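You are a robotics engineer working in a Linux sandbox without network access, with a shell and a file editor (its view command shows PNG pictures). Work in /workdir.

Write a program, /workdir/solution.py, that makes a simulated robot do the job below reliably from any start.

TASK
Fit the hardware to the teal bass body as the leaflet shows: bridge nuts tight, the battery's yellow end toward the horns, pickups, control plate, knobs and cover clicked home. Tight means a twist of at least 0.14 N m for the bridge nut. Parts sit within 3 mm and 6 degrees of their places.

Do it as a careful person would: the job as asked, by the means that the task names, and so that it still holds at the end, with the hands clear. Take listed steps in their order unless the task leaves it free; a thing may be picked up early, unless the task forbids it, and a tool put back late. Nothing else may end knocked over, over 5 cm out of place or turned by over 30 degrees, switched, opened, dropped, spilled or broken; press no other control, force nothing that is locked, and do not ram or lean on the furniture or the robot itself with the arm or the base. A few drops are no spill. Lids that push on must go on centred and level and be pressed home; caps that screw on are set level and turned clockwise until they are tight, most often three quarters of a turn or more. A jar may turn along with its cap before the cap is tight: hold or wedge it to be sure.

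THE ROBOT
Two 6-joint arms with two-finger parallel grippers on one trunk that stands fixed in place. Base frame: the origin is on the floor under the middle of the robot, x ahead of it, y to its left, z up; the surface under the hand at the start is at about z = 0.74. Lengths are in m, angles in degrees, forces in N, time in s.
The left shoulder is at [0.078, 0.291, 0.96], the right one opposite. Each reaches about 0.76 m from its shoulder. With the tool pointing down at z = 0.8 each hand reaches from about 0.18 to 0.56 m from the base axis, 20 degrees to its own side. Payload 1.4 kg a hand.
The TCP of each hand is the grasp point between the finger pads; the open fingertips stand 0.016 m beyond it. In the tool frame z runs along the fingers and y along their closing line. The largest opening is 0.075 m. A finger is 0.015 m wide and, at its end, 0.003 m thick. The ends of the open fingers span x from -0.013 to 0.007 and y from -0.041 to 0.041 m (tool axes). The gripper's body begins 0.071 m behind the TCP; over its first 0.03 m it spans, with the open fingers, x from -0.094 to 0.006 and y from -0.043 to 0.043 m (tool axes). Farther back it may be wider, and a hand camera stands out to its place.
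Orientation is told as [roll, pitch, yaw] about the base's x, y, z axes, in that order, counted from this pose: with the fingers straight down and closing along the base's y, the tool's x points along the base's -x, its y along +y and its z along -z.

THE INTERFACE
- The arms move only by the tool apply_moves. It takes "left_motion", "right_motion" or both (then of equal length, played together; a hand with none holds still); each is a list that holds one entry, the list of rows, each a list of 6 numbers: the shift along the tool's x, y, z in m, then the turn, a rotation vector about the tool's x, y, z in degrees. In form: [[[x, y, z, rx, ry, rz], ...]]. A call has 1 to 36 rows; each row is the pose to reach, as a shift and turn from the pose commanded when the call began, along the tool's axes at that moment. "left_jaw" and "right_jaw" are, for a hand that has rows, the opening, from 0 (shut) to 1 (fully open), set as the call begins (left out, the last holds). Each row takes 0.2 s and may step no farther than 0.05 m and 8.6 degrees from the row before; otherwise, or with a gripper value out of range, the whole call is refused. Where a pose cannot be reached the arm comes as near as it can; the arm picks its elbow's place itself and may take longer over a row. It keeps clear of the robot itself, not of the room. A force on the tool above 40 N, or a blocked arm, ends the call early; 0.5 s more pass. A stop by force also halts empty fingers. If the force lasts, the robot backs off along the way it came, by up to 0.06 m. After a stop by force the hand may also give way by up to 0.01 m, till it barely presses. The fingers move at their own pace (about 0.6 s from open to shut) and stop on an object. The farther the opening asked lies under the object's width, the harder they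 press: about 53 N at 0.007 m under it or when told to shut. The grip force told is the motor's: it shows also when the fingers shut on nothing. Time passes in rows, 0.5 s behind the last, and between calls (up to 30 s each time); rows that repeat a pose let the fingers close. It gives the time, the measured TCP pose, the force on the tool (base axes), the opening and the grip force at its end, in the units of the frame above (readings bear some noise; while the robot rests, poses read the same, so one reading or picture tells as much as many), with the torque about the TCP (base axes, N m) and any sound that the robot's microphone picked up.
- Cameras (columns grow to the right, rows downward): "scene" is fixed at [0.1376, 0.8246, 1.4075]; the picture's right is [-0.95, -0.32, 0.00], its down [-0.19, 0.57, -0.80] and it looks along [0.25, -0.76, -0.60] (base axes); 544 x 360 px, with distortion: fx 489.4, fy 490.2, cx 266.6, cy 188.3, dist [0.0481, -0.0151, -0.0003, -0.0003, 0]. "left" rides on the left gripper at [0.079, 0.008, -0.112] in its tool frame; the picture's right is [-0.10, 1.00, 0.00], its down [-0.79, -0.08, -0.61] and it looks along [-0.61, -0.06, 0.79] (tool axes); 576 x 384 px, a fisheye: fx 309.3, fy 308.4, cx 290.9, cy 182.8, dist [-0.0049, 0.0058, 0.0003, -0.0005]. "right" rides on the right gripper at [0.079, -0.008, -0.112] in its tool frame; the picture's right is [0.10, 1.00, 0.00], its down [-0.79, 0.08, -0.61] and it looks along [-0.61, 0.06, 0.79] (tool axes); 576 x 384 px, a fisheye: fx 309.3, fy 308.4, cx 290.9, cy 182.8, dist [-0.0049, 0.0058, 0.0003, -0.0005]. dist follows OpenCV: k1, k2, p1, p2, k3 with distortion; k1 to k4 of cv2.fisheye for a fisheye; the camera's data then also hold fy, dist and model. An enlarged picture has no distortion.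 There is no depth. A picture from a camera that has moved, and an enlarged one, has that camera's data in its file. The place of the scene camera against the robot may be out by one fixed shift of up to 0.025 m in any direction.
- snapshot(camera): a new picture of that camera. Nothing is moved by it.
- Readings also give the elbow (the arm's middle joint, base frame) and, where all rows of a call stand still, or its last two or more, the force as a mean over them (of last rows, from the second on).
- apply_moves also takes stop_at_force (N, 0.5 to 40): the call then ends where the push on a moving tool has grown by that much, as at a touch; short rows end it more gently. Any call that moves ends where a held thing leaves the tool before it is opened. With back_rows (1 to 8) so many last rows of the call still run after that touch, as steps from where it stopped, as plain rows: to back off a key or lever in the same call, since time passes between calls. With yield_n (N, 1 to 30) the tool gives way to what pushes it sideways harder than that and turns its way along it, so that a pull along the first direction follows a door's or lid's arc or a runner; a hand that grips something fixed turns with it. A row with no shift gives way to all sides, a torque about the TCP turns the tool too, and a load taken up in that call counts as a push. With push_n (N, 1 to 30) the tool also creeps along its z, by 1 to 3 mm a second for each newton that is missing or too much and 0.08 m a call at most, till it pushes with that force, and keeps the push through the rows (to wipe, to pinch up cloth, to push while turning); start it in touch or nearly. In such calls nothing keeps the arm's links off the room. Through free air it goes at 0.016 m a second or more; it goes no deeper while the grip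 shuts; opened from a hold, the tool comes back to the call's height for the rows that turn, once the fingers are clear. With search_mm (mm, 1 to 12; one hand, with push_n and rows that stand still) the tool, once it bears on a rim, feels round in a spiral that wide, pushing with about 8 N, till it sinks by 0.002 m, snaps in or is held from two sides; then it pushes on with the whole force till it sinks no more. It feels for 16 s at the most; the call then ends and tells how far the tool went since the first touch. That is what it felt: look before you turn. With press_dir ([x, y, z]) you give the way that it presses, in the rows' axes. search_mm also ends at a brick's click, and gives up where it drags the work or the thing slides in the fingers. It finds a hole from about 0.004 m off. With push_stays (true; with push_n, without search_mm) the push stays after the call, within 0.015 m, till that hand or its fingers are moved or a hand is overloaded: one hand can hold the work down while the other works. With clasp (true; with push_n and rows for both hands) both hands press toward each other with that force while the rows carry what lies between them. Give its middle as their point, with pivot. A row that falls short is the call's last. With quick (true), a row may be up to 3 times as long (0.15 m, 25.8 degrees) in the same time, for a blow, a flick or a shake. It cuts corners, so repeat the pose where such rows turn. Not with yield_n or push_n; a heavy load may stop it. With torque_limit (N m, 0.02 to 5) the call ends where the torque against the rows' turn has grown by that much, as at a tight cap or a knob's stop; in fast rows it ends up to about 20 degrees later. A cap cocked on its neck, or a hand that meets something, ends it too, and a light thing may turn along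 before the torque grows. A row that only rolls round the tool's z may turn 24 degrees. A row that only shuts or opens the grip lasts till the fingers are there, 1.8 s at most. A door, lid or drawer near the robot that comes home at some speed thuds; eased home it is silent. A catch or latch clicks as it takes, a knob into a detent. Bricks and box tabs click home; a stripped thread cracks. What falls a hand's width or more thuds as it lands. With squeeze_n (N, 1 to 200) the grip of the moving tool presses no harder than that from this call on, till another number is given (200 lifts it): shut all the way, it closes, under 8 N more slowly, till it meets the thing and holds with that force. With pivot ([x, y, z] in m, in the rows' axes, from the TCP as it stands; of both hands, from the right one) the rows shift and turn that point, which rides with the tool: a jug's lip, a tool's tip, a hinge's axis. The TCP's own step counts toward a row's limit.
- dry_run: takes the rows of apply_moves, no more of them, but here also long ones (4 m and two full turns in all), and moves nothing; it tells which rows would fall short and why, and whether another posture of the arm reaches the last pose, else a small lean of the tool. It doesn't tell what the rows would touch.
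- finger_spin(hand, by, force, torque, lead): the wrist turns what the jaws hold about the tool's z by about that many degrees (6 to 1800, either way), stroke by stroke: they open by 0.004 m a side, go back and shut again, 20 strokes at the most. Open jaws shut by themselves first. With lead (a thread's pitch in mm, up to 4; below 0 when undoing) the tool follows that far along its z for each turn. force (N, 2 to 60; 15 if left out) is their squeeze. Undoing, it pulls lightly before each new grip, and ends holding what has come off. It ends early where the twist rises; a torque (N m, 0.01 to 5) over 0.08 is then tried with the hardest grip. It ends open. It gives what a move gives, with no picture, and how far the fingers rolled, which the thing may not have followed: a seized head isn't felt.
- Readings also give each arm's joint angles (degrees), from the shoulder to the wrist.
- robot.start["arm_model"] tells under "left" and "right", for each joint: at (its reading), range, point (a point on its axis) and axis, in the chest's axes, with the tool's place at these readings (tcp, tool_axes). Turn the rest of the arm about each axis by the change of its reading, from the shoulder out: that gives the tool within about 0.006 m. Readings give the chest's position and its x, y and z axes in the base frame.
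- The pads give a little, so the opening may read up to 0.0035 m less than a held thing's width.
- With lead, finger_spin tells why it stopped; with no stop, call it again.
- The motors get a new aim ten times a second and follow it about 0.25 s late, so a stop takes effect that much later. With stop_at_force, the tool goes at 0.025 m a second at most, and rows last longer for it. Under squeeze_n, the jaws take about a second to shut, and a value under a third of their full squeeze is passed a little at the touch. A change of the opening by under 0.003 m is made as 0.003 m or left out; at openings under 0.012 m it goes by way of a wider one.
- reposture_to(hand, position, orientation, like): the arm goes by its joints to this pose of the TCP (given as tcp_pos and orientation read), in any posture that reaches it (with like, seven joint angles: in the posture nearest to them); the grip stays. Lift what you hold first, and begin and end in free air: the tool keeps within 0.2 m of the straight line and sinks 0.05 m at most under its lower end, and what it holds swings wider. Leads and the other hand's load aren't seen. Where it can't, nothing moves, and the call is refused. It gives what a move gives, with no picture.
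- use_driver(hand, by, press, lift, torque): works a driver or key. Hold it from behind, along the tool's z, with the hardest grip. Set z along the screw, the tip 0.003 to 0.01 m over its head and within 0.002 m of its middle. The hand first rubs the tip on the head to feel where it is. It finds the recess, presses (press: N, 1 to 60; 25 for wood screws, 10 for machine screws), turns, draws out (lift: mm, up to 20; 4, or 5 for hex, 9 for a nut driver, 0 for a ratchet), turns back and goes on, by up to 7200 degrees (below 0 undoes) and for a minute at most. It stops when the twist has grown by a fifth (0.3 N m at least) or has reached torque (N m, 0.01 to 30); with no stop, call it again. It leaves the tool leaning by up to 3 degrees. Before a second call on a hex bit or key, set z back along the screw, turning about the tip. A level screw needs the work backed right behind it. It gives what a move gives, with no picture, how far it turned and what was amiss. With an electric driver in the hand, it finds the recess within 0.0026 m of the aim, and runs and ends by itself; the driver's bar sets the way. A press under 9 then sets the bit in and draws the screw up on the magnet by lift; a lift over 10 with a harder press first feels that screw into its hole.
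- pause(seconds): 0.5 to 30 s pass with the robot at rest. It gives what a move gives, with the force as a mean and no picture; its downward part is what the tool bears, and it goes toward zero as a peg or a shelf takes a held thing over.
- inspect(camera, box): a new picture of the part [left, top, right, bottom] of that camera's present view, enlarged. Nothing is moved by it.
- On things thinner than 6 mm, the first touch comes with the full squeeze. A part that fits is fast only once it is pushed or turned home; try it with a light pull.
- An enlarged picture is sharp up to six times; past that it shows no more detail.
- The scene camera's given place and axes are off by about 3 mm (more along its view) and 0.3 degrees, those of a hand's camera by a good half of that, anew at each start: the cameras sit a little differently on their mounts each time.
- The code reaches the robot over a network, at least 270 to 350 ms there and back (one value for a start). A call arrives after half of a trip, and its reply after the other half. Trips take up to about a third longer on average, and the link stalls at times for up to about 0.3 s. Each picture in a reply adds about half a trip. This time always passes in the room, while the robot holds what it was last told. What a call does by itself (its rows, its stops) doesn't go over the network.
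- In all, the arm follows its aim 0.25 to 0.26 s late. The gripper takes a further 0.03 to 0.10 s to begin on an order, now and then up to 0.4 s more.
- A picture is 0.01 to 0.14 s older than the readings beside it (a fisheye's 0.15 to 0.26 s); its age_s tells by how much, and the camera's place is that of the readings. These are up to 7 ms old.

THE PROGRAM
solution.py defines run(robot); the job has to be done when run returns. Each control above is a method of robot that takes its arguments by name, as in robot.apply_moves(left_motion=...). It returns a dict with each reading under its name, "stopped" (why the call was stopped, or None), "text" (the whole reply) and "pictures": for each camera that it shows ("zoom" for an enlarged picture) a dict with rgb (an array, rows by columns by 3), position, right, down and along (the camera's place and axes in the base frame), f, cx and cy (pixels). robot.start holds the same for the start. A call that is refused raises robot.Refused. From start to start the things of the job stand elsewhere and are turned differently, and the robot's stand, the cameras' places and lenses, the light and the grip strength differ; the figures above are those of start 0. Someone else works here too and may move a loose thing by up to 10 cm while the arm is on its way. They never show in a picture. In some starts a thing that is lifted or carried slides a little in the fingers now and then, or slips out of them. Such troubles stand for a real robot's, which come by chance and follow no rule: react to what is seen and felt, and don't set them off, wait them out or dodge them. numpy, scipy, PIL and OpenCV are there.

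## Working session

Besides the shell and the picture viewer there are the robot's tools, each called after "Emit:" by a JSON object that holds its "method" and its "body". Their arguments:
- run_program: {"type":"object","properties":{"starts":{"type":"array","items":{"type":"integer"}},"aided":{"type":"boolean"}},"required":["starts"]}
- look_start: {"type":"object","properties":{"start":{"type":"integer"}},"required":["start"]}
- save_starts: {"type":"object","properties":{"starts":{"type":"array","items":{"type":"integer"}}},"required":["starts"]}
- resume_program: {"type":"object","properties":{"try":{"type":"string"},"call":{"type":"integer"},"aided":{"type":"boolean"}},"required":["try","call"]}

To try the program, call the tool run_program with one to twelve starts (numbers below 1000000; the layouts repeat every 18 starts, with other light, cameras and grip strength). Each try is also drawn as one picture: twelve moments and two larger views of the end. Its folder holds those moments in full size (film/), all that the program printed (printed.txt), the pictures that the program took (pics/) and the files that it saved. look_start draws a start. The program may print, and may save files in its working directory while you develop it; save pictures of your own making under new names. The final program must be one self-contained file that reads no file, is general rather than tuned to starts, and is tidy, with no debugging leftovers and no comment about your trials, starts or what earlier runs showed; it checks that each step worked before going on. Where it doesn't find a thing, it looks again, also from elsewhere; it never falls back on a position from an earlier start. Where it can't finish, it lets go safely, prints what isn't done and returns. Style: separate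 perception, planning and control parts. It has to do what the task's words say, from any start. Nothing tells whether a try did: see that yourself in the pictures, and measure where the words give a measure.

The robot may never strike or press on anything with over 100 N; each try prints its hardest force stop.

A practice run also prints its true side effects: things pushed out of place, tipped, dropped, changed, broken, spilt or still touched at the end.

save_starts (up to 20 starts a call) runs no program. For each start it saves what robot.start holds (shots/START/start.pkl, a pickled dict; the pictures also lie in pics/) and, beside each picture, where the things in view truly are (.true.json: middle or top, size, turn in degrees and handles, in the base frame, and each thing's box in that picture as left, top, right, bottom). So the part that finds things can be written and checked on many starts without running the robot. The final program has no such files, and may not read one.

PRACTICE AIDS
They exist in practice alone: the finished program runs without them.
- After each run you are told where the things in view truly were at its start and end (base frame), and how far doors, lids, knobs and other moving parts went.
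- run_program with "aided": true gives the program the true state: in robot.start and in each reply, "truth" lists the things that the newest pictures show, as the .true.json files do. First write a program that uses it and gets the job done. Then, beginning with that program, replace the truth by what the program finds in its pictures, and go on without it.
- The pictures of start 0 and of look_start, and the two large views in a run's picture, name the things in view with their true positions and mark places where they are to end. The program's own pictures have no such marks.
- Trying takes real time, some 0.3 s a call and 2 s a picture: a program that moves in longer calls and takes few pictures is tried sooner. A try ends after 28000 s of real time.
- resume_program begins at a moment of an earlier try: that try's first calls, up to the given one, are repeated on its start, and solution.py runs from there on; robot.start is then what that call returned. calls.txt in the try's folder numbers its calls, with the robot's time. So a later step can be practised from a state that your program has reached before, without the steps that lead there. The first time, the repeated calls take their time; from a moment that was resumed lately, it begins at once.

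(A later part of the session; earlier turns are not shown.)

Emit:
{"method": "run_program", "body": {"starts": [126,127,128,129,130,131], "aided": false}}

```text
start 126: the program ran to its end; ended at 2305 s after 1105 calls; force stops 0; side effects: none; picture: runs/051_start126/film.png
truly, at the start (base frame, m): bass body middle [0.443, 0.026, 0.782], turned -90.0 degrees; bass bridge middle [0.378, 0.298, 0.757], turned -90.0 degrees; string saddle middle [0.463, 0.39, 0.762], turned 31.0 degrees; string saddle middle [0.289, 0.266, 0.762], turned 104.0 degrees; string saddle middle [0.574, 0.384, 0.762], turned -132.0 degrees; string saddle middle [0.637, 0.317, 0.762], turned -106.0 degrees; bass battery middle [0.643, -0.226, 0.765], turned 145.0 degrees; wide pickup middle [0.364, -0.251, 0.768], turned 136.0 degrees; slim pickup middle [0.335, -0.354, 0.763], turned 113.0 degrees; bridge nut middle [0.377, 0.382, 0.759], turned -147.0 degrees; bridge nut middle [0.619, 0.441, 0.752], turned -2.0 degrees; control plate middle [0.466, -0.309, 0.766], turned 81.0 degrees; dome knob middle [0.529, -0.265, 0.761], turned 176.0 degrees; dome knob middle [0.602, -0.272, 0.761], turned 150.0 degrees; dome knob middle [0.255, -0.255, 0.749], turned -121.0 degrees; battery cover middle [0.582, -0.349, 0.758], turned -141.0 degrees
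truly, at the end (base frame, m): bass body middle [0.443, 0.026, 0.782], turned -90.0 degrees; bass bridge middle [0.445, 0.172, 0.797], turned -90.0 degrees; string saddle middle [0.455, 0.161, 0.806], turned 90.0 degrees; string saddle middle [0.416, 0.161, 0.806], turned 90.0 degrees; string saddle middle [0.473, 0.161, 0.806], turned -90.0 degrees; string saddle middle [0.436, 0.161, 0.806], turned -90.0 degrees; wide pickup middle [0.446, 0.08, 0.788], turned 90.0 degrees; slim pickup middle [0.446, 0.0, 0.788], turned -90.0 degrees; bridge nut middle [0.392, 0.16, 0.81], turned 98.0 degrees; bridge nut middle [0.5, 0.16, 0.81], turned -76.0 degrees; control plate middle [0.346, 0.11, 0.791], turned -90.0 degrees; dome knob middle [0.346, 0.11, 0.807], turned -125.0 degrees; dome knob middle [0.346, 0.15, 0.807], turned -31.0 degrees; dome knob middle [0.346, 0.07, 0.807], turned 75.0 degrees; battery cover middle [0.541, 0.1, 0.798], turned -90.0 degrees; plectrum tin middle [0.328, -0.43, 0.748], turned -84.0 degrees
All hardware is fitted.

start 127: the program ran to its end; ended at 4100 s after 1899 calls; force stops 0; side effects: none; picture: runs/051_start127/film.png
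truly, at the start (base frame, m): bass body middle [0.493, -0.124, 0.782], turned -90.0 degrees; bass bridge middle [0.399, 0.13, 0.757], turned -88.0 degrees; string saddle middle [0.537, 0.101, 0.762], turned 111.0 degrees; string saddle middle [0.48, 0.179, 0.762], turned 76.0 degrees; string saddle middle [0.636, 0.227, 0.762], turned -159.0 degrees; string saddle middle [0.643, 0.116, 0.762], turned -147.0 degrees; bass battery middle [0.628, -0.38, 0.765], turned -90.0 degrees; wide pickup middle [0.413, -0.39, 0.768], turned -90.0 degrees; slim pickup middle [0.436, -0.483, 0.762], turned -126.0 degrees; bridge nut middle [0.548, 0.255, 0.759], turned -27.0 degrees; bridge nut middle [0.487, 0.275, 0.751], turned -5.0 degrees; control plate middle [0.555, -0.459, 0.766], turned -73.0 degrees; dome knob middle [0.545, -0.361, 0.761], turned -59.0 degrees; dome knob middle [0.693, -0.434, 0.761], turned -149.0 degrees; dome knob middle [0.678, -0.499, 0.761], turned 28.0 degrees; battery cover middle [0.628, -0.47, 0.758], turned -90.0 degrees
truly, at the end (base frame, m): bass body middle [0.492, -0.124, 0.782], turned -90.0 degrees; bass bridge middle [0.496, 0.02, 0.797], turned -90.0 degrees; string saddle middle [0.485, 0.008, 0.808], turned 90.0 degrees; string saddle middle [0.505, 0.009, 0.806], turned 89.0 degrees; string saddle middle [0.525, 0.008, 0.806], turned 90.0 degrees; string saddle middle [0.465, 0.009, 0.807], turned -90.0 degrees; bass battery middle [0.628, -0.38, 0.765], turned -90.0 degrees; wide pickup middle [0.495, -0.071, 0.788], turned -90.0 degrees; slim pickup middle [0.495, -0.151, 0.788], turned -90.0 degrees; bridge nut middle [0.441, 0.009, 0.81], turned 76.0 degrees; bridge nut middle [0.549, 0.009, 0.81], turned 152.0 degrees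; control plate middle [0.555, -0.459, 0.766], turned -73.0 degrees; dome knob middle [0.545, -0.361, 0.761], turned -59.0 degrees; dome knob middle [0.693, -0.434, 0.761], turned -149.0 degrees; dome knob middle [0.678, -0.499, 0.761], turned 28.0 degrees; battery cover middle [0.628, -0.47, 0.758], turned -90.0 degrees
Trying again: the bridge nut is not in its seat.
Trying again: the saddle does not enter its seat.
Trying again: the saddle does not come down on the rim of its seat.
Trying again: the saddle is not in its seat.
Trying again: the saddle is not where it was.
Trying again: a saddle is not to be found.
Trying again: a saddle is not to be found.
Trying again: the saddle is not where it was.
Stopped: a saddle is not to be found.
Not done: saddle, control plate, knob, knob, knob, battery, battery cover.

start 128: the program ran to its end; ended at 2325 s after 1095 calls; force stops 0; side effects: none; picture: runs/051_start128/film.png
truly, at the start (base frame, m): bass body middle [0.343, -0.024, 0.782], turned -90.0 degrees; bass bridge middle [0.278, 0.248, 0.757], turned -90.0 degrees; string saddle middle [0.268, 0.354, 0.762], turned -127.0 degrees; string saddle middle [0.213, 0.311, 0.762], turned 152.0 degrees; string saddle middle [0.487, 0.278, 0.762], turned 148.0 degrees; string saddle middle [0.471, 0.206, 0.762], turned -102.0 degrees; bass battery middle [0.478, -0.28, 0.765], turned -90.0 degrees; wide pickup middle [0.215, -0.303, 0.768], turned 130.0 degrees; slim pickup middle [0.263, -0.37, 0.768], turned -90.0 degrees; bridge nut middle [0.363, 0.38, 0.751], turned -169.0 degrees; bridge nut middle [0.178, 0.356, 0.751], turned -172.0 degrees; control plate middle [0.387, -0.272, 0.766], turned 174.0 degrees; dome knob middle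 [0.539, -0.311, 0.761], turned -174.0 degrees; dome knob middle [0.288, -0.471, 0.749], turned 175.0 degrees; dome knob middle [0.47, -0.367, 0.761], turned 39.0 degrees; battery cover middle [0.553, -0.424, 0.754], turned 177.0 degrees
truly, at the end (base frame, m): bass body middle [0.343, -0.024, 0.782], turned -90.0 degrees; bass bridge middle [0.347, 0.121, 0.797], turned -90.0 degrees; string saddle middle [0.375, 0.11, 0.806], turned -91.0 degrees; string saddle middle [0.338, 0.11, 0.806], turned 90.0 degrees; string saddle middle [0.356, 0.111, 0.806], turned 90.0 degrees; string saddle middle [0.318, 0.111, 0.806], turned -90.0 degrees; bass battery middle [0.441, 0.05, 0.785], turned -90.0 degrees; wide pickup middle [0.346, 0.03, 0.788], turned 90.0 degrees; slim pickup middle [0.346, -0.05, 0.788], turned -90.0 degrees; bridge nut middle [0.4, 0.11, 0.81], turned 3.0 degrees; bridge nut middle [0.292, 0.11, 0.81], turned -131.0 degrees; control plate middle [0.246, 0.06, 0.791], turned -90.0 degrees; dome knob middle [0.246, 0.1, 0.807], turned -123.0 degrees; dome knob middle [0.246, 0.06, 0.807], turned -78.0 degrees; dome knob middle [0.246, 0.02, 0.807], turned 53.0 degrees; battery cover middle [0.441, 0.05, 0.798], turned -90.0 degrees
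All hardware is fitted.

start 129: the program ran to its end; ended at 2848 s after 1347 calls; force stops 0; side effects: none; picture: runs/051_start129/film.png
truly, at the start (base frame, m): bass body middle [0.443, -0.024, 0.782], turned -90.0 degrees; bass bridge middle [0.378, 0.248, 0.757], turned -90.0 degrees; string saddle middle [0.275, 0.074, 0.75], turned 107.0 degrees; string saddle middle [0.273, 0.176, 0.75], turned 69.0 degrees; string saddle middle [0.574, 0.281, 0.762], turned -148.0 degrees; bass battery middle [0.565, -0.298, 0.765], turned 87.0 degrees; wide pickup middle [0.382, -0.315, 0.768], turned -178.0 degrees; slim pickup middle [0.381, -0.438, 0.756], turned -93.0 degrees; bridge nut middle [0.296, 0.332, 0.759], turned -55.0 degrees; bridge nut middle [0.496, 0.314, 0.759], turned -48.0 degrees; control plate middle [0.473, -0.389, 0.766], turned 86.0 degrees; dome knob middle [0.651, -0.318, 0.761], turned 33.0 degrees; dome knob middle [0.279, -0.376, 0.749], turned -138.0 degrees; dome knob middle [0.631, -0.391, 0.761], turned 158.0 degrees; battery cover middle [0.545, -0.391, 0.758], turned -156.0 degrees; plectrum tin middle [0.328, -0.481, 0.748], turned -85.0 degrees
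truly, at the end (base frame, m): bass body middle [0.443, -0.024, 0.782], turned -90.0 degrees; bass bridge middle [0.445, 0.122, 0.797], turned -90.0 degrees; string saddle middle [0.416, 0.111, 0.806], turned -90.0 degrees; string saddle middle [0.454, 0.111, 0.806], turned 90.0 degrees; string saddle middle [0.436, 0.111, 0.806], turned -90.0 degrees; string saddle middle [0.473, 0.111, 0.806], turned 90.0 degrees; bass battery middle [0.541, 0.051, 0.785], turned -90.0 degrees; wide pickup middle [0.446, 0.03, 0.788], turned -90.0 degrees; slim pickup middle [0.446, -0.05, 0.788], turned 90.0 degrees; bridge nut middle [0.392, 0.11, 0.81], turned -73.0 degrees; bridge nut middle [0.5, 0.11, 0.81], turned 84.0 degrees; control plate middle [0.346, 0.06, 0.791], turned -91.0 degrees; dome knob middle [0.346, 0.06, 0.807], turned 82.0 degrees; dome knob middle [0.346, 0.02, 0.807], turned 162.0 degrees; dome knob middle [0.346, 0.1, 0.807], turned -126.0 degrees; battery cover middle [0.541, 0.05, 0.798], turned -90.0 degrees
Trying again: the saddle is not where it was.
Trying again: the seat of the battery does not show.
Trying again: the battery is not in its seat.
Trying again: the battery is not where it was.
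All hardware is fitted.

start 130: the program ran to its end; ended at 2844 s after 1322 calls; force stops 0; side effects: none; picture: runs/051_start130/film.png
truly, at the start (base frame, m): bass body middle [0.399, 0.079, 0.783], turned -93.0 degrees; bass bridge middle [0.362, 0.379, 0.757], turned 32.0 degrees; string saddle middle [0.467, 0.442, 0.762], turned 88.0 degrees; string saddle middle [0.268, 0.433, 0.762], turned -118.0 degrees; string saddle middle [0.508, 0.449, 0.762], turned -116.0 degrees; string saddle middle [0.542, 0.341, 0.762], turned 147.0 degrees; bass battery middle [0.503, -0.171, 0.765], turned 99.0 degrees; wide pickup middle [0.314, -0.176, 0.768], turned 179.0 degrees; slim pickup middle [0.398, -0.201, 0.762], turned 64.0 degrees; bridge nut middle [0.571, 0.457, 0.759], turned -3.0 degrees; bridge nut middle [0.528, 0.398, 0.759], turned -132.0 degrees; control plate middle [0.43, -0.266, 0.766], turned -1.0 degrees; dome knob middle [0.56, -0.176, 0.761], turned 116.0 degrees; dome knob middle [0.533, -0.309, 0.761], turned -41.0 degrees; dome knob middle [0.237, -0.181, 0.761], turned -108.0 degrees; battery cover middle [0.61, -0.274, 0.758], turned 159.0 degrees
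truly, at the end (base frame, m): bass body middle [0.399, 0.079, 0.783], turned -93.0 degrees; bass bridge middle [0.41, 0.224, 0.797], turned -93.0 degrees; string saddle middle [0.4, 0.214, 0.806], turned 87.0 degrees; string saddle middle [0.42, 0.213, 0.806], turned -93.0 degrees; string saddle middle [0.438, 0.211, 0.806], turned -93.0 degrees; string saddle middle [0.381, 0.215, 0.806], turned 87.0 degrees; bass battery middle [0.5, 0.149, 0.785], turned -94.0 degrees; wide pickup middle [0.405, 0.133, 0.788], turned -93.0 degrees; slim pickup middle [0.401, 0.053, 0.788], turned 87.0 degrees; bridge nut middle [0.463, 0.21, 0.81], turned 142.0 degrees; bridge nut middle [0.355, 0.215, 0.81], turned -104.0 degrees; control plate middle [0.307, 0.168, 0.791], turned 87.0 degrees; dome knob middle [0.307, 0.168, 0.807], turned 155.0 degrees; dome knob middle [0.308, 0.208, 0.807], turned 64.0 degrees; dome knob middle [0.305, 0.128, 0.807], turned -7.0 degrees; battery cover middle [0.501, 0.148, 0.798], turned -93.0 degrees
Trying again: a saddle is not to be found.
Trying again: the control plate is not where it was.
Trying again: a pose is out of reach.
All hardware is fitted.

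start 131: the program ran to its end; ended at 4025 s after 1905 calls; force stops 0; side effects: none; picture: runs/051_start131/film.png
truly, at the start (base frame, m): bass body middle [0.465, -0.02, 0.782], turned -92.0 degrees; bass bridge middle [0.411, 0.254, 0.757], turned -92.0 degrees; string saddle middle [0.614, 0.321, 0.762], turned 1.0 degrees; string saddle middle [0.497, 0.34, 0.762], turned -40.0 degrees; string saddle middle [0.563, 0.275, 0.762], turned 24.0 degrees; string saddle middle [0.671, 0.256, 0.762], turned 44.0 degrees; bass battery middle [0.653, -0.261, 0.765], turned 174.0 degrees; wide pickup middle [0.648, -0.369, 0.768], turned -18.0 degrees; slim pickup middle [0.33, -0.354, 0.762], turned 59.0 degrees; bridge nut middle [0.303, 0.115, 0.749], turned 69.0 degrees; bridge nut middle [0.382, 0.355, 0.759], turned -175.0 degrees; control plate middle [0.48, -0.332, 0.766], turned 98.0 degrees; dome knob middle [0.537, -0.25, 0.761], turned -18.0 degrees; dome knob middle [0.422, -0.442, 0.749], turned -48.0 degrees; dome knob middle [0.536, -0.445, 0.749], turned 10.0 degrees; battery cover middle [0.587, -0.371, 0.758], turned -92.0 degrees
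truly, at the end (base frame, m): bass body middle [0.465, -0.02, 0.782], turned -92.0 degrees; bass bridge middle [0.472, 0.126, 0.797], turned -92.0 degrees; string saddle middle [0.462, 0.115, 0.806], turned -92.0 degrees; string saddle middle [0.443, 0.116, 0.806], turned -92.0 degrees; string saddle middle [0.482, 0.114, 0.806], turned 88.0 degrees; string saddle middle [0.501, 0.113, 0.806], turned -92.0 degrees; bass battery middle [0.564, 0.055, 0.798], turned -93.0 degrees; wide pickup middle [0.469, 0.034, 0.788], turned 88.0 degrees; slim pickup middle [0.467, -0.046, 0.788], turned -92.0 degrees; bridge nut middle [0.526, 0.112, 0.81], turned 139.0 degrees; bridge nut middle [0.418, 0.116, 0.81], turned 149.0 degrees; control plate middle [0.37, 0.067, 0.791], turned -92.0 degrees; dome knob middle [0.369, 0.027, 0.807], turned 27.0 degrees; dome knob middle [0.372, 0.107, 0.807], turned -27.0 degrees; dome knob middle [0.37, 0.067, 0.807], turned -58.0 degrees; battery cover middle [0.587, -0.371, 0.758], turned -92.0 degrees
Trying again: the slim pickup does not lie as it did.
Trying again: the saddle is not where it was.
Trying again: the saddle is not where it was.
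Trying again: the saddle is not where it was.
Trying again: the saddle is not where it was.
Trying again: the saddle is not where it was.
Trying again: a pose is out of reach.
Trying again: the battery is not in its seat.
Trying again: the battery is not where it was.
Trying again: a battery is not to be found.
Trying again: a battery is not to be found.
Stopped: a battery is not to be found.
Not done: battery, battery cover.
```

```bash
cd /workdir; cp solution.py dev/final_v1.py; ls runs/051_start127 runs/051_start127/film; ls runs/051_start127/pics | wc -l; ls runs/051_start127/pics | tail -6; sed -n '600,620p' runs/051_start127/calls.txt | cut -c1-200; cat dev/d_log.py; cat dev/d_run.py; cat dev/d_base.py
```

```text
runs/051_start127:
calls.txt
film
film.png
pics
printed.txt
solution.py

runs/051_start127/film:
00_0s.png
01_83s.png
02_180s.png
03_344s.png
04_658s.png
05_1008s.png
06_1381s.png
07_1883s.png
08_2569s.png
09_3006s.png
10_3541s.png
11_4100s.png
1056
984_zoom.json
984_zoom.png
992_zoom.json
992_zoom.png
999_zoom.json
999_zoom.png
600 1353.8 s apply_moves
601 1355.9 s apply_moves
602 1359.7 s apply_moves
603 1361.2 s apply_moves
604 1362.6 s apply_moves
605 1364.2 s apply_moves
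606 1369.2 s apply_moves
607 1370.7 s apply_moves
608 1372.3 s apply_moves
609 1376.2 s apply_moves
610 1377.6 s apply_moves
611 1379.0 s apply_moves
612 1380.6 s apply_moves
613 1386.2 s apply_moves
614 1387.7 s apply_moves
615 1390.0 s apply_moves
616 1393.8 s apply_moves
617 1395.2 s apply_moves
618 1396.6 s apply_moves
619 1398.3 s apply_moves
620 1403.5 s apply_moves
T0=time.time();ME={}
def tt(): return '[%d|%d]'%(ME['b'].link.robot.n,time.time()-T0)
def wrap(cls,name,after=None,before=None):
    f=getattr(cls,name) if not isinstance(cls,dict) else cls[name]
    def g(*a,**k):
        x=before(*a,**k) if before else None
        r=f(*a,**k)
        if after: after(r,x,*a,**k)
        return r
    cls.__setitem__(name,g) if isinstance(cls,dict) else setattr(cls,name,g)
LAST={}
wrap(Arm,'enlarge',lambda r,x,*a,**k:LAST.update(view=r))
wrap(globals(),'fit_shape',lambda r,x,shape,*a,**k:isinstance(shape,Shape) and LAST.update({shape:r}))
def p3(v,n=1): return '('+' '.join('%.*f'%(n,x) for x in v)+')'
def desc(p): return '%s %s T%d s%.2f'%(p.kind.name,p3(p.centre*1e3,0),angle(p.pose[:3,2],Z),p.support)
def pit(t): return int(round(np.degrees(np.arcsin(t[2,0]))))
wrap(Link,'call',lambda r,x,s,c,**k:(r.get('stopped') or 'heard' in r['text'] or 'short' in r['text']) and print('   !',tt(),(r.get('stopped') or '')[:70],[l[:170] for l in r['text'].split('\n') if l.startswith('heard') or 'short' in l]))
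def a_exam(r,x,b,blob,*a):
    new=[p for p in b.loose if p not in x];pic('ex',LAST['view'],[(p.kind.shape,p.pose) for p in new])
    print('  exam',blob.sort,p3(blob.point*1e3,0),int(blob.length*1e3),[desc(p) for p in new])
    ME['exams']=ME.get('exams',0)+1
wrap(Bench,'examine',a_exam,lambda b,*a:list(b.loose))
def a_rec(r,x,*a): LAST['found']=r
wrap(globals(),'recognise',a_rec)
def a_study(r,x,b,part):
    f=LAST['found'];print('  study',tt(),desc(part),'n',len(f.views),'sup %.2f col %.2f sure %.1f'%(f.support,f.colour,min(f.sureness,9)))
    pic('study',f.views[-1],[(part.kind.shape,f.poses[-1])])
wrap(Bench,'study',a_study)
wrap(Fitter,'plan',lambda c,x,*a:c and print('  plan DRAG',tt(),c.hand,'r%.1f'%c.risk,p3(c.move*1e3),pit(c.pick),int(heading(c.pick[:3,0]))) if isinstance(c,Drag) else c and print('  plan',tt(),c.hand,'ROUGH'*c.rough,'c%.1f r%.1f w%.0f o%.0f %d>%d'%(c.cost,c.risk,c.width*1e3,c.opening*1e3,pit(c.pick),pit(c.place)),'' if c.rest is None else 'rest '+p3(c.rest[:3,3]*1e3,0)))
def a_sight(r,x,f,arm,part):
    print('  sight',p3((apply(r,part.kind.middle)-part.centre)*1e3),'%.1f deg'%part.kind.turn_between(r,part.pose),'sup %.2f'%LAST[part.kind.shape].support);pic('sight',LAST['view'],[(part.kind.shape,r)])
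wrap(Fitter,'sight',a_sight)
def a_refit(r,x,h,view,play,*a):
    LAST['refit']='held %s %.2f'%(p3(mm6(h.grip@inverse(x))),r.support)
    if play>.35: print('  '+LAST['refit'],'w%.1f'%(h.arm.opening*1e3));pic('held',view,[(h.kind.shape,r.pose)])
wrap(Hold,'refit',a_refit,lambda h,*a:h.grip)
def a_whole(r,x,view,body,*a):
    LAST['whole']=r;d=(r.pose-body)[:3,3]*1e3
    if np.linalg.norm(d)>3.5 or r.support<.45: print('   body moved',p3(d),'%.2f'%r.support)
wrap(globals(),'fit_assembly',a_whole)
def a_aim(r,x,f,n):
    seat,v=r,LAST['view'];h=f.hold;k=h.kind;d=mm6(h.pose@inverse(seat));d[:3]=(h.pose-seat)[:3,3]*1e3-[0,0,k.entry]
    print('   aim off',p3(d),LAST['refit'],'seat',p3((seat-f.bench.body@k.seat(n))[:3,3]*1e3),'%.2f'%LAST['whole'].support,'%.2f'%LAST[k.host.shape if k.host else BODY].support)
    pic('aim',v,[(BODY,LAST['whole' if k.host else BODY].pose),(k.shape,h.pose)]+([(k.host.shape,LAST[k.host.shape].pose)] if k.host else []))
wrap(Fitter,'aim',a_aim)
wrap(Arm,'bear_down',lambda r,x,arm,tool,point,force:force!=4.5 and print('   bear',force,p3((arm.tool-tool)[:3,3]*1e3),'%.1f deg'%gap(arm.tool,tool)[1],'F',p3(arm.reading('force'),0)))
def a_meas(r,x,f,view,part):
    tr=[t for t in f.bench.link.robot.truth or [] if TRUE_NAMES.get(t['name']) is part.kind and np.linalg.norm(np.array(t['centre'])-part.centre)<.015]
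    print('  measure',tt(),'NOT THERE' if r is None else '%.1f'%(r*1e3),'col %.2f'%LAST['col'],[(t['centre'],t['tilt']) for t in tr]);pic('meas',LAST['view'],[(part.kind.shape,shift(0,0,r or 0)@LAST['seat'])],[(BODY_BLOCK,f.bench.body,0)])
wrap(globals(),'colour_match',lambda r,*a:LAST.update(col=r))
wrap(Fitter,'see_fitted',a_meas);wrap(Fitter,'see_seat',lambda r,*a:LAST.update(seat=r))
wrap(Fitter,'wring',lambda r,x,f,arm,part,before,t:print('   wring',tt(),'%.2f before %.2f turned %.0f'%(r,before,gap(x,arm.tool)[1])),lambda f,arm,*a:arm.tool)
wrap(Fitter,'hook_on',lambda r,x,f,s:print('   hooked %.1f'%((f.hold.pose-r)[2,3]*1e3)))
wrap(Hold,'gauge',lambda r,x,h,*a:h.kind is COVER and print('   gauge %.1f'%(r*1e3)))
import traceback,resource
VERBOSE=False
real_run=run
def a_fit(r,x,f,k,n):
    if x is not f.bench.seated(k,n): checkpoint(f.bench,k.name)
wrap(Fitter,'fit',a_fit,lambda f,k,n:print('==',k.name,n) or (getattr(f.bench.seated(k,n),'home',0) and f.bench.seated(k,n)))
def b_rec(f):
    print('  TROUBLE',tt(),sys.exc_info()[1]);'view' in LAST and pic('trouble',LAST['view'],[])
wrap(Fitter,'recover',None,b_rec)
wrap(globals(),'calibrate',lambda r,*a:LAST.update(misses=r[1]))
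def a_find(r,x,b,pts,*a):
    print('find',len(pts),'missing',{k.name:int(b.missing(k)) for k in LEAFLET_ORDER if b.missing(k)},'exams',ME.get('exams'),tt(),[desc(p) for p in b.loose if p not in x or VERBOSE])
    if not a: checkpoint(b,'inventory')
wrap(Bench,'find_parts',a_find,lambda b,*a:list(b.loose))
wrap(Bench,'set_up',lambda r,x,b:(print('misses',p3(LAST['misses'])),checkpoint(b,'set_up')))
def run(robot):
    b,x=restore(robot);job=Job(Dev(robot)) if b is None else Job.__new__(Job)
    if b is not None:
        job.bench=b;job.fitter=Fitter(b)
        for p in b.fitted: p.home=p.home or p.fast
        for k,v in vars(Bench(b.link.robot)).items(): vars(b).setdefault(k,v)
        job.prepare=lambda:b.loose or b.fitted or b.find_parts(b.floor())
    ME['b']=job.bench;globals()['Job']=lambda robot:job
    out=sys.stdout;sys.stdout=open('log.txt','w',buffering=1)
    try: real_run(robot)
    except Exception: traceback.print_exc(file=sys.stdout);traceback.print_exc(limit=-2,file=out)
    sys.stdout=out
    lines=open('log.txt').read().split('\n')
    print('\n'.join(l[:150] for l in lines if l.startswith(('  TROUBLE','Stopped','Not done','All hard'))))
    print('hops',sum(l.startswith('   aim') for l in lines)-2*len(job.bench.fitted),tt(),'cpu %.0f mem %d'%(time.process_time(),resource.getrusage(0).ru_maxrss/1e3))
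import pickle,time,sys,os,glob,json
np.set_printoptions(suppress=True,precision=2,linewidth=190)
KINDS={k.name:k for k in LEAFLET_ORDER}
TRUE_NAMES={'bass bridge':BRIDGE,'string saddle':SADDLE,'bass battery':BATTERY,'wide pickup':WIDE_PICKUP,'slim pickup':SLIM_PICKUP,'bridge nut':NUT,'control plate':PLATE,'dome knob':KNOB,'battery cover':COVER}
def mm6(p): return twist(p)*[1e3,1e3,1e3,1,1,1]
class Dev:
    """robot wrapper that counts calls"""
    def __init__(s,robot,start=None,n=0): s._r=robot;s.start=start or robot.start;s.Refused=robot.Refused;s.n=n;s.truth=None
    def __getattr__(s,name):
        def f(**k):
            s.n+=1;r=getattr(s._r,name)(**k)
            if r.get('truth'): s.truth=r['truth']
            return r
        return f
def skey(r): return '%.1f_%s'%(r['time'],'_'.join('%d'%round(1e4*x) for x in list(r['left_tcp_pos'])+list(r['right_tcp_pos'])))
class P(pickle.Pickler):
    def persistent_id(s,o):
        if isinstance(o,Kind): return ('kind',o.name)
        if isinstance(o,Dev): return ('robot',)
        if isinstance(o,Terrain): return ('none',)
        if isinstance(o,Shape):
            for n,x in dict(globals(),**{'F%d'%i:f for i,f in FINGERS.items()}).items():
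                if x is o: return ('shape',n)
        if isinstance(o,type) and o.__name__ in globals() and globals()[o.__name__] is o: return ('shape',o.__name__)
class U(pickle.Unpickler):
    def persistent_load(s,p):
        if p[0]=='kind': return KINDS[p[1]]
        if p[0]=='robot': return s.robot
        if p[0]=='shape': return dict(globals(),**{'F%d'%i:f for i,f in FINGERS.items()})[p[1]]
def checkpoint(b,label,extra=None):
    r=b.link.robot;b.link.call('pause',seconds=.5)
    with open('/workdir/dev/states/%s.pkl'%skey(b.link.readings),'wb') as f:
        pickle.dump((r.start,r.n),f);P(f).dump((b,extra))
    print('CHECKPOINT',label,'call',r.n,'t',b.link.readings['time'])
def restore(robot):
    key=np.array(skey(robot.start).split('_'),float)
    if key[0]<1: return None,None
    fs=sorted(glob.glob('/workdir/dev/states/*.pkl'),key=os.path.getmtime)[::-1]
    d=[np.abs(np.array(os.path.basename(f)[:-4].split('_'),float)-key).sum() for f in fs];p=fs[int(np.argmin(d))];print('restore',skey(robot.start),p,min(d))
    with open(p,'rb') as f:
        start,n=pickle.load(f);u=U(f);u.robot=Dev(robot,start,n);b,extra=u.load()
    b.link.readings=robot.start;vars(b).setdefault("brink",b.mat[0,3]-.198);b.settle(b.body,b.mat);return b,extra
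def layout_truth(start):
    best=None
    for s in range(18):
        d={}
        for c in ['scene','left','right']:
            for t in json.load(open(f'/workdir/shots/{s}/pics/000_{c}.true.json'))['things']: d[(t['name'],tuple(t['centre']))]=t
        tr=start['truth'];tr=tr['things'] if isinstance(tr,dict) else tr
        n=sum((t['name'],tuple(t['centre'])) in d for t in tr)
        if best is None or n>best[0]: best=(n,list(d.values()))
    return best[1]
def truth_parts(b,things):
    t=[t for t in things if t['name']=='bass body'][0]
    fix=b.body@shift(-.0016,-.0029,-.0095)@inverse(shift(*t['centre'][:2],.7825)@turn(Z,t['yaw']));out=[]
    for t in things:
        if t['name'] in TRUE_NAMES:
            k=TRUE_NAMES[t['name']];out.append(Part(k,fix@shift(t['centre'])@turn(Z,t['yaw'])@turn(X,t['tilt'])@shift(-k.middle)))
    return out
def pic(name,v,items,blockers=()):
    im=(255*(v.rgb/255)**.8).astype(np.uint8).copy();cols=[(255,0,255),(0,255,0),(255,60,0),(0,160,255)]
    for k,(shape,pose) in enumerate(items):
        Q=apply(pose,shape.edges(apply(inverse(pose),v.eye)).points);Q=Q[v.shows(Q,0,blockers)]
        for p in v.project(Q): cv2.circle(im,(int(p[0]*16),int(p[1]*16)),14,cols[k%4],-1,cv2.LINE_AA,4)
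    pic.n=getattr(pic,'n',0)+1
    pickle.dump(({k:x for k,x in vars(v).items() if k not in('cache','blockers')},[p for _,p in v.blockers],[p for _,p in items]),open('v_%03d_%s.pkl'%(pic.n,name),'wb'))
    cv2.putText(im,name,(3,20),0,.7,(255,255,0),2);cv2.imwrite('o_%03d_%s.png'%(pic.n,name),im[...,::-1])
def brief(r):
    t=r['text'];keep=[l for l in t.split('\n') if not any(l.startswith(x) for x in('left','right','chest','time','truth'))]
    return ' / '.join(keep)[:300]
```

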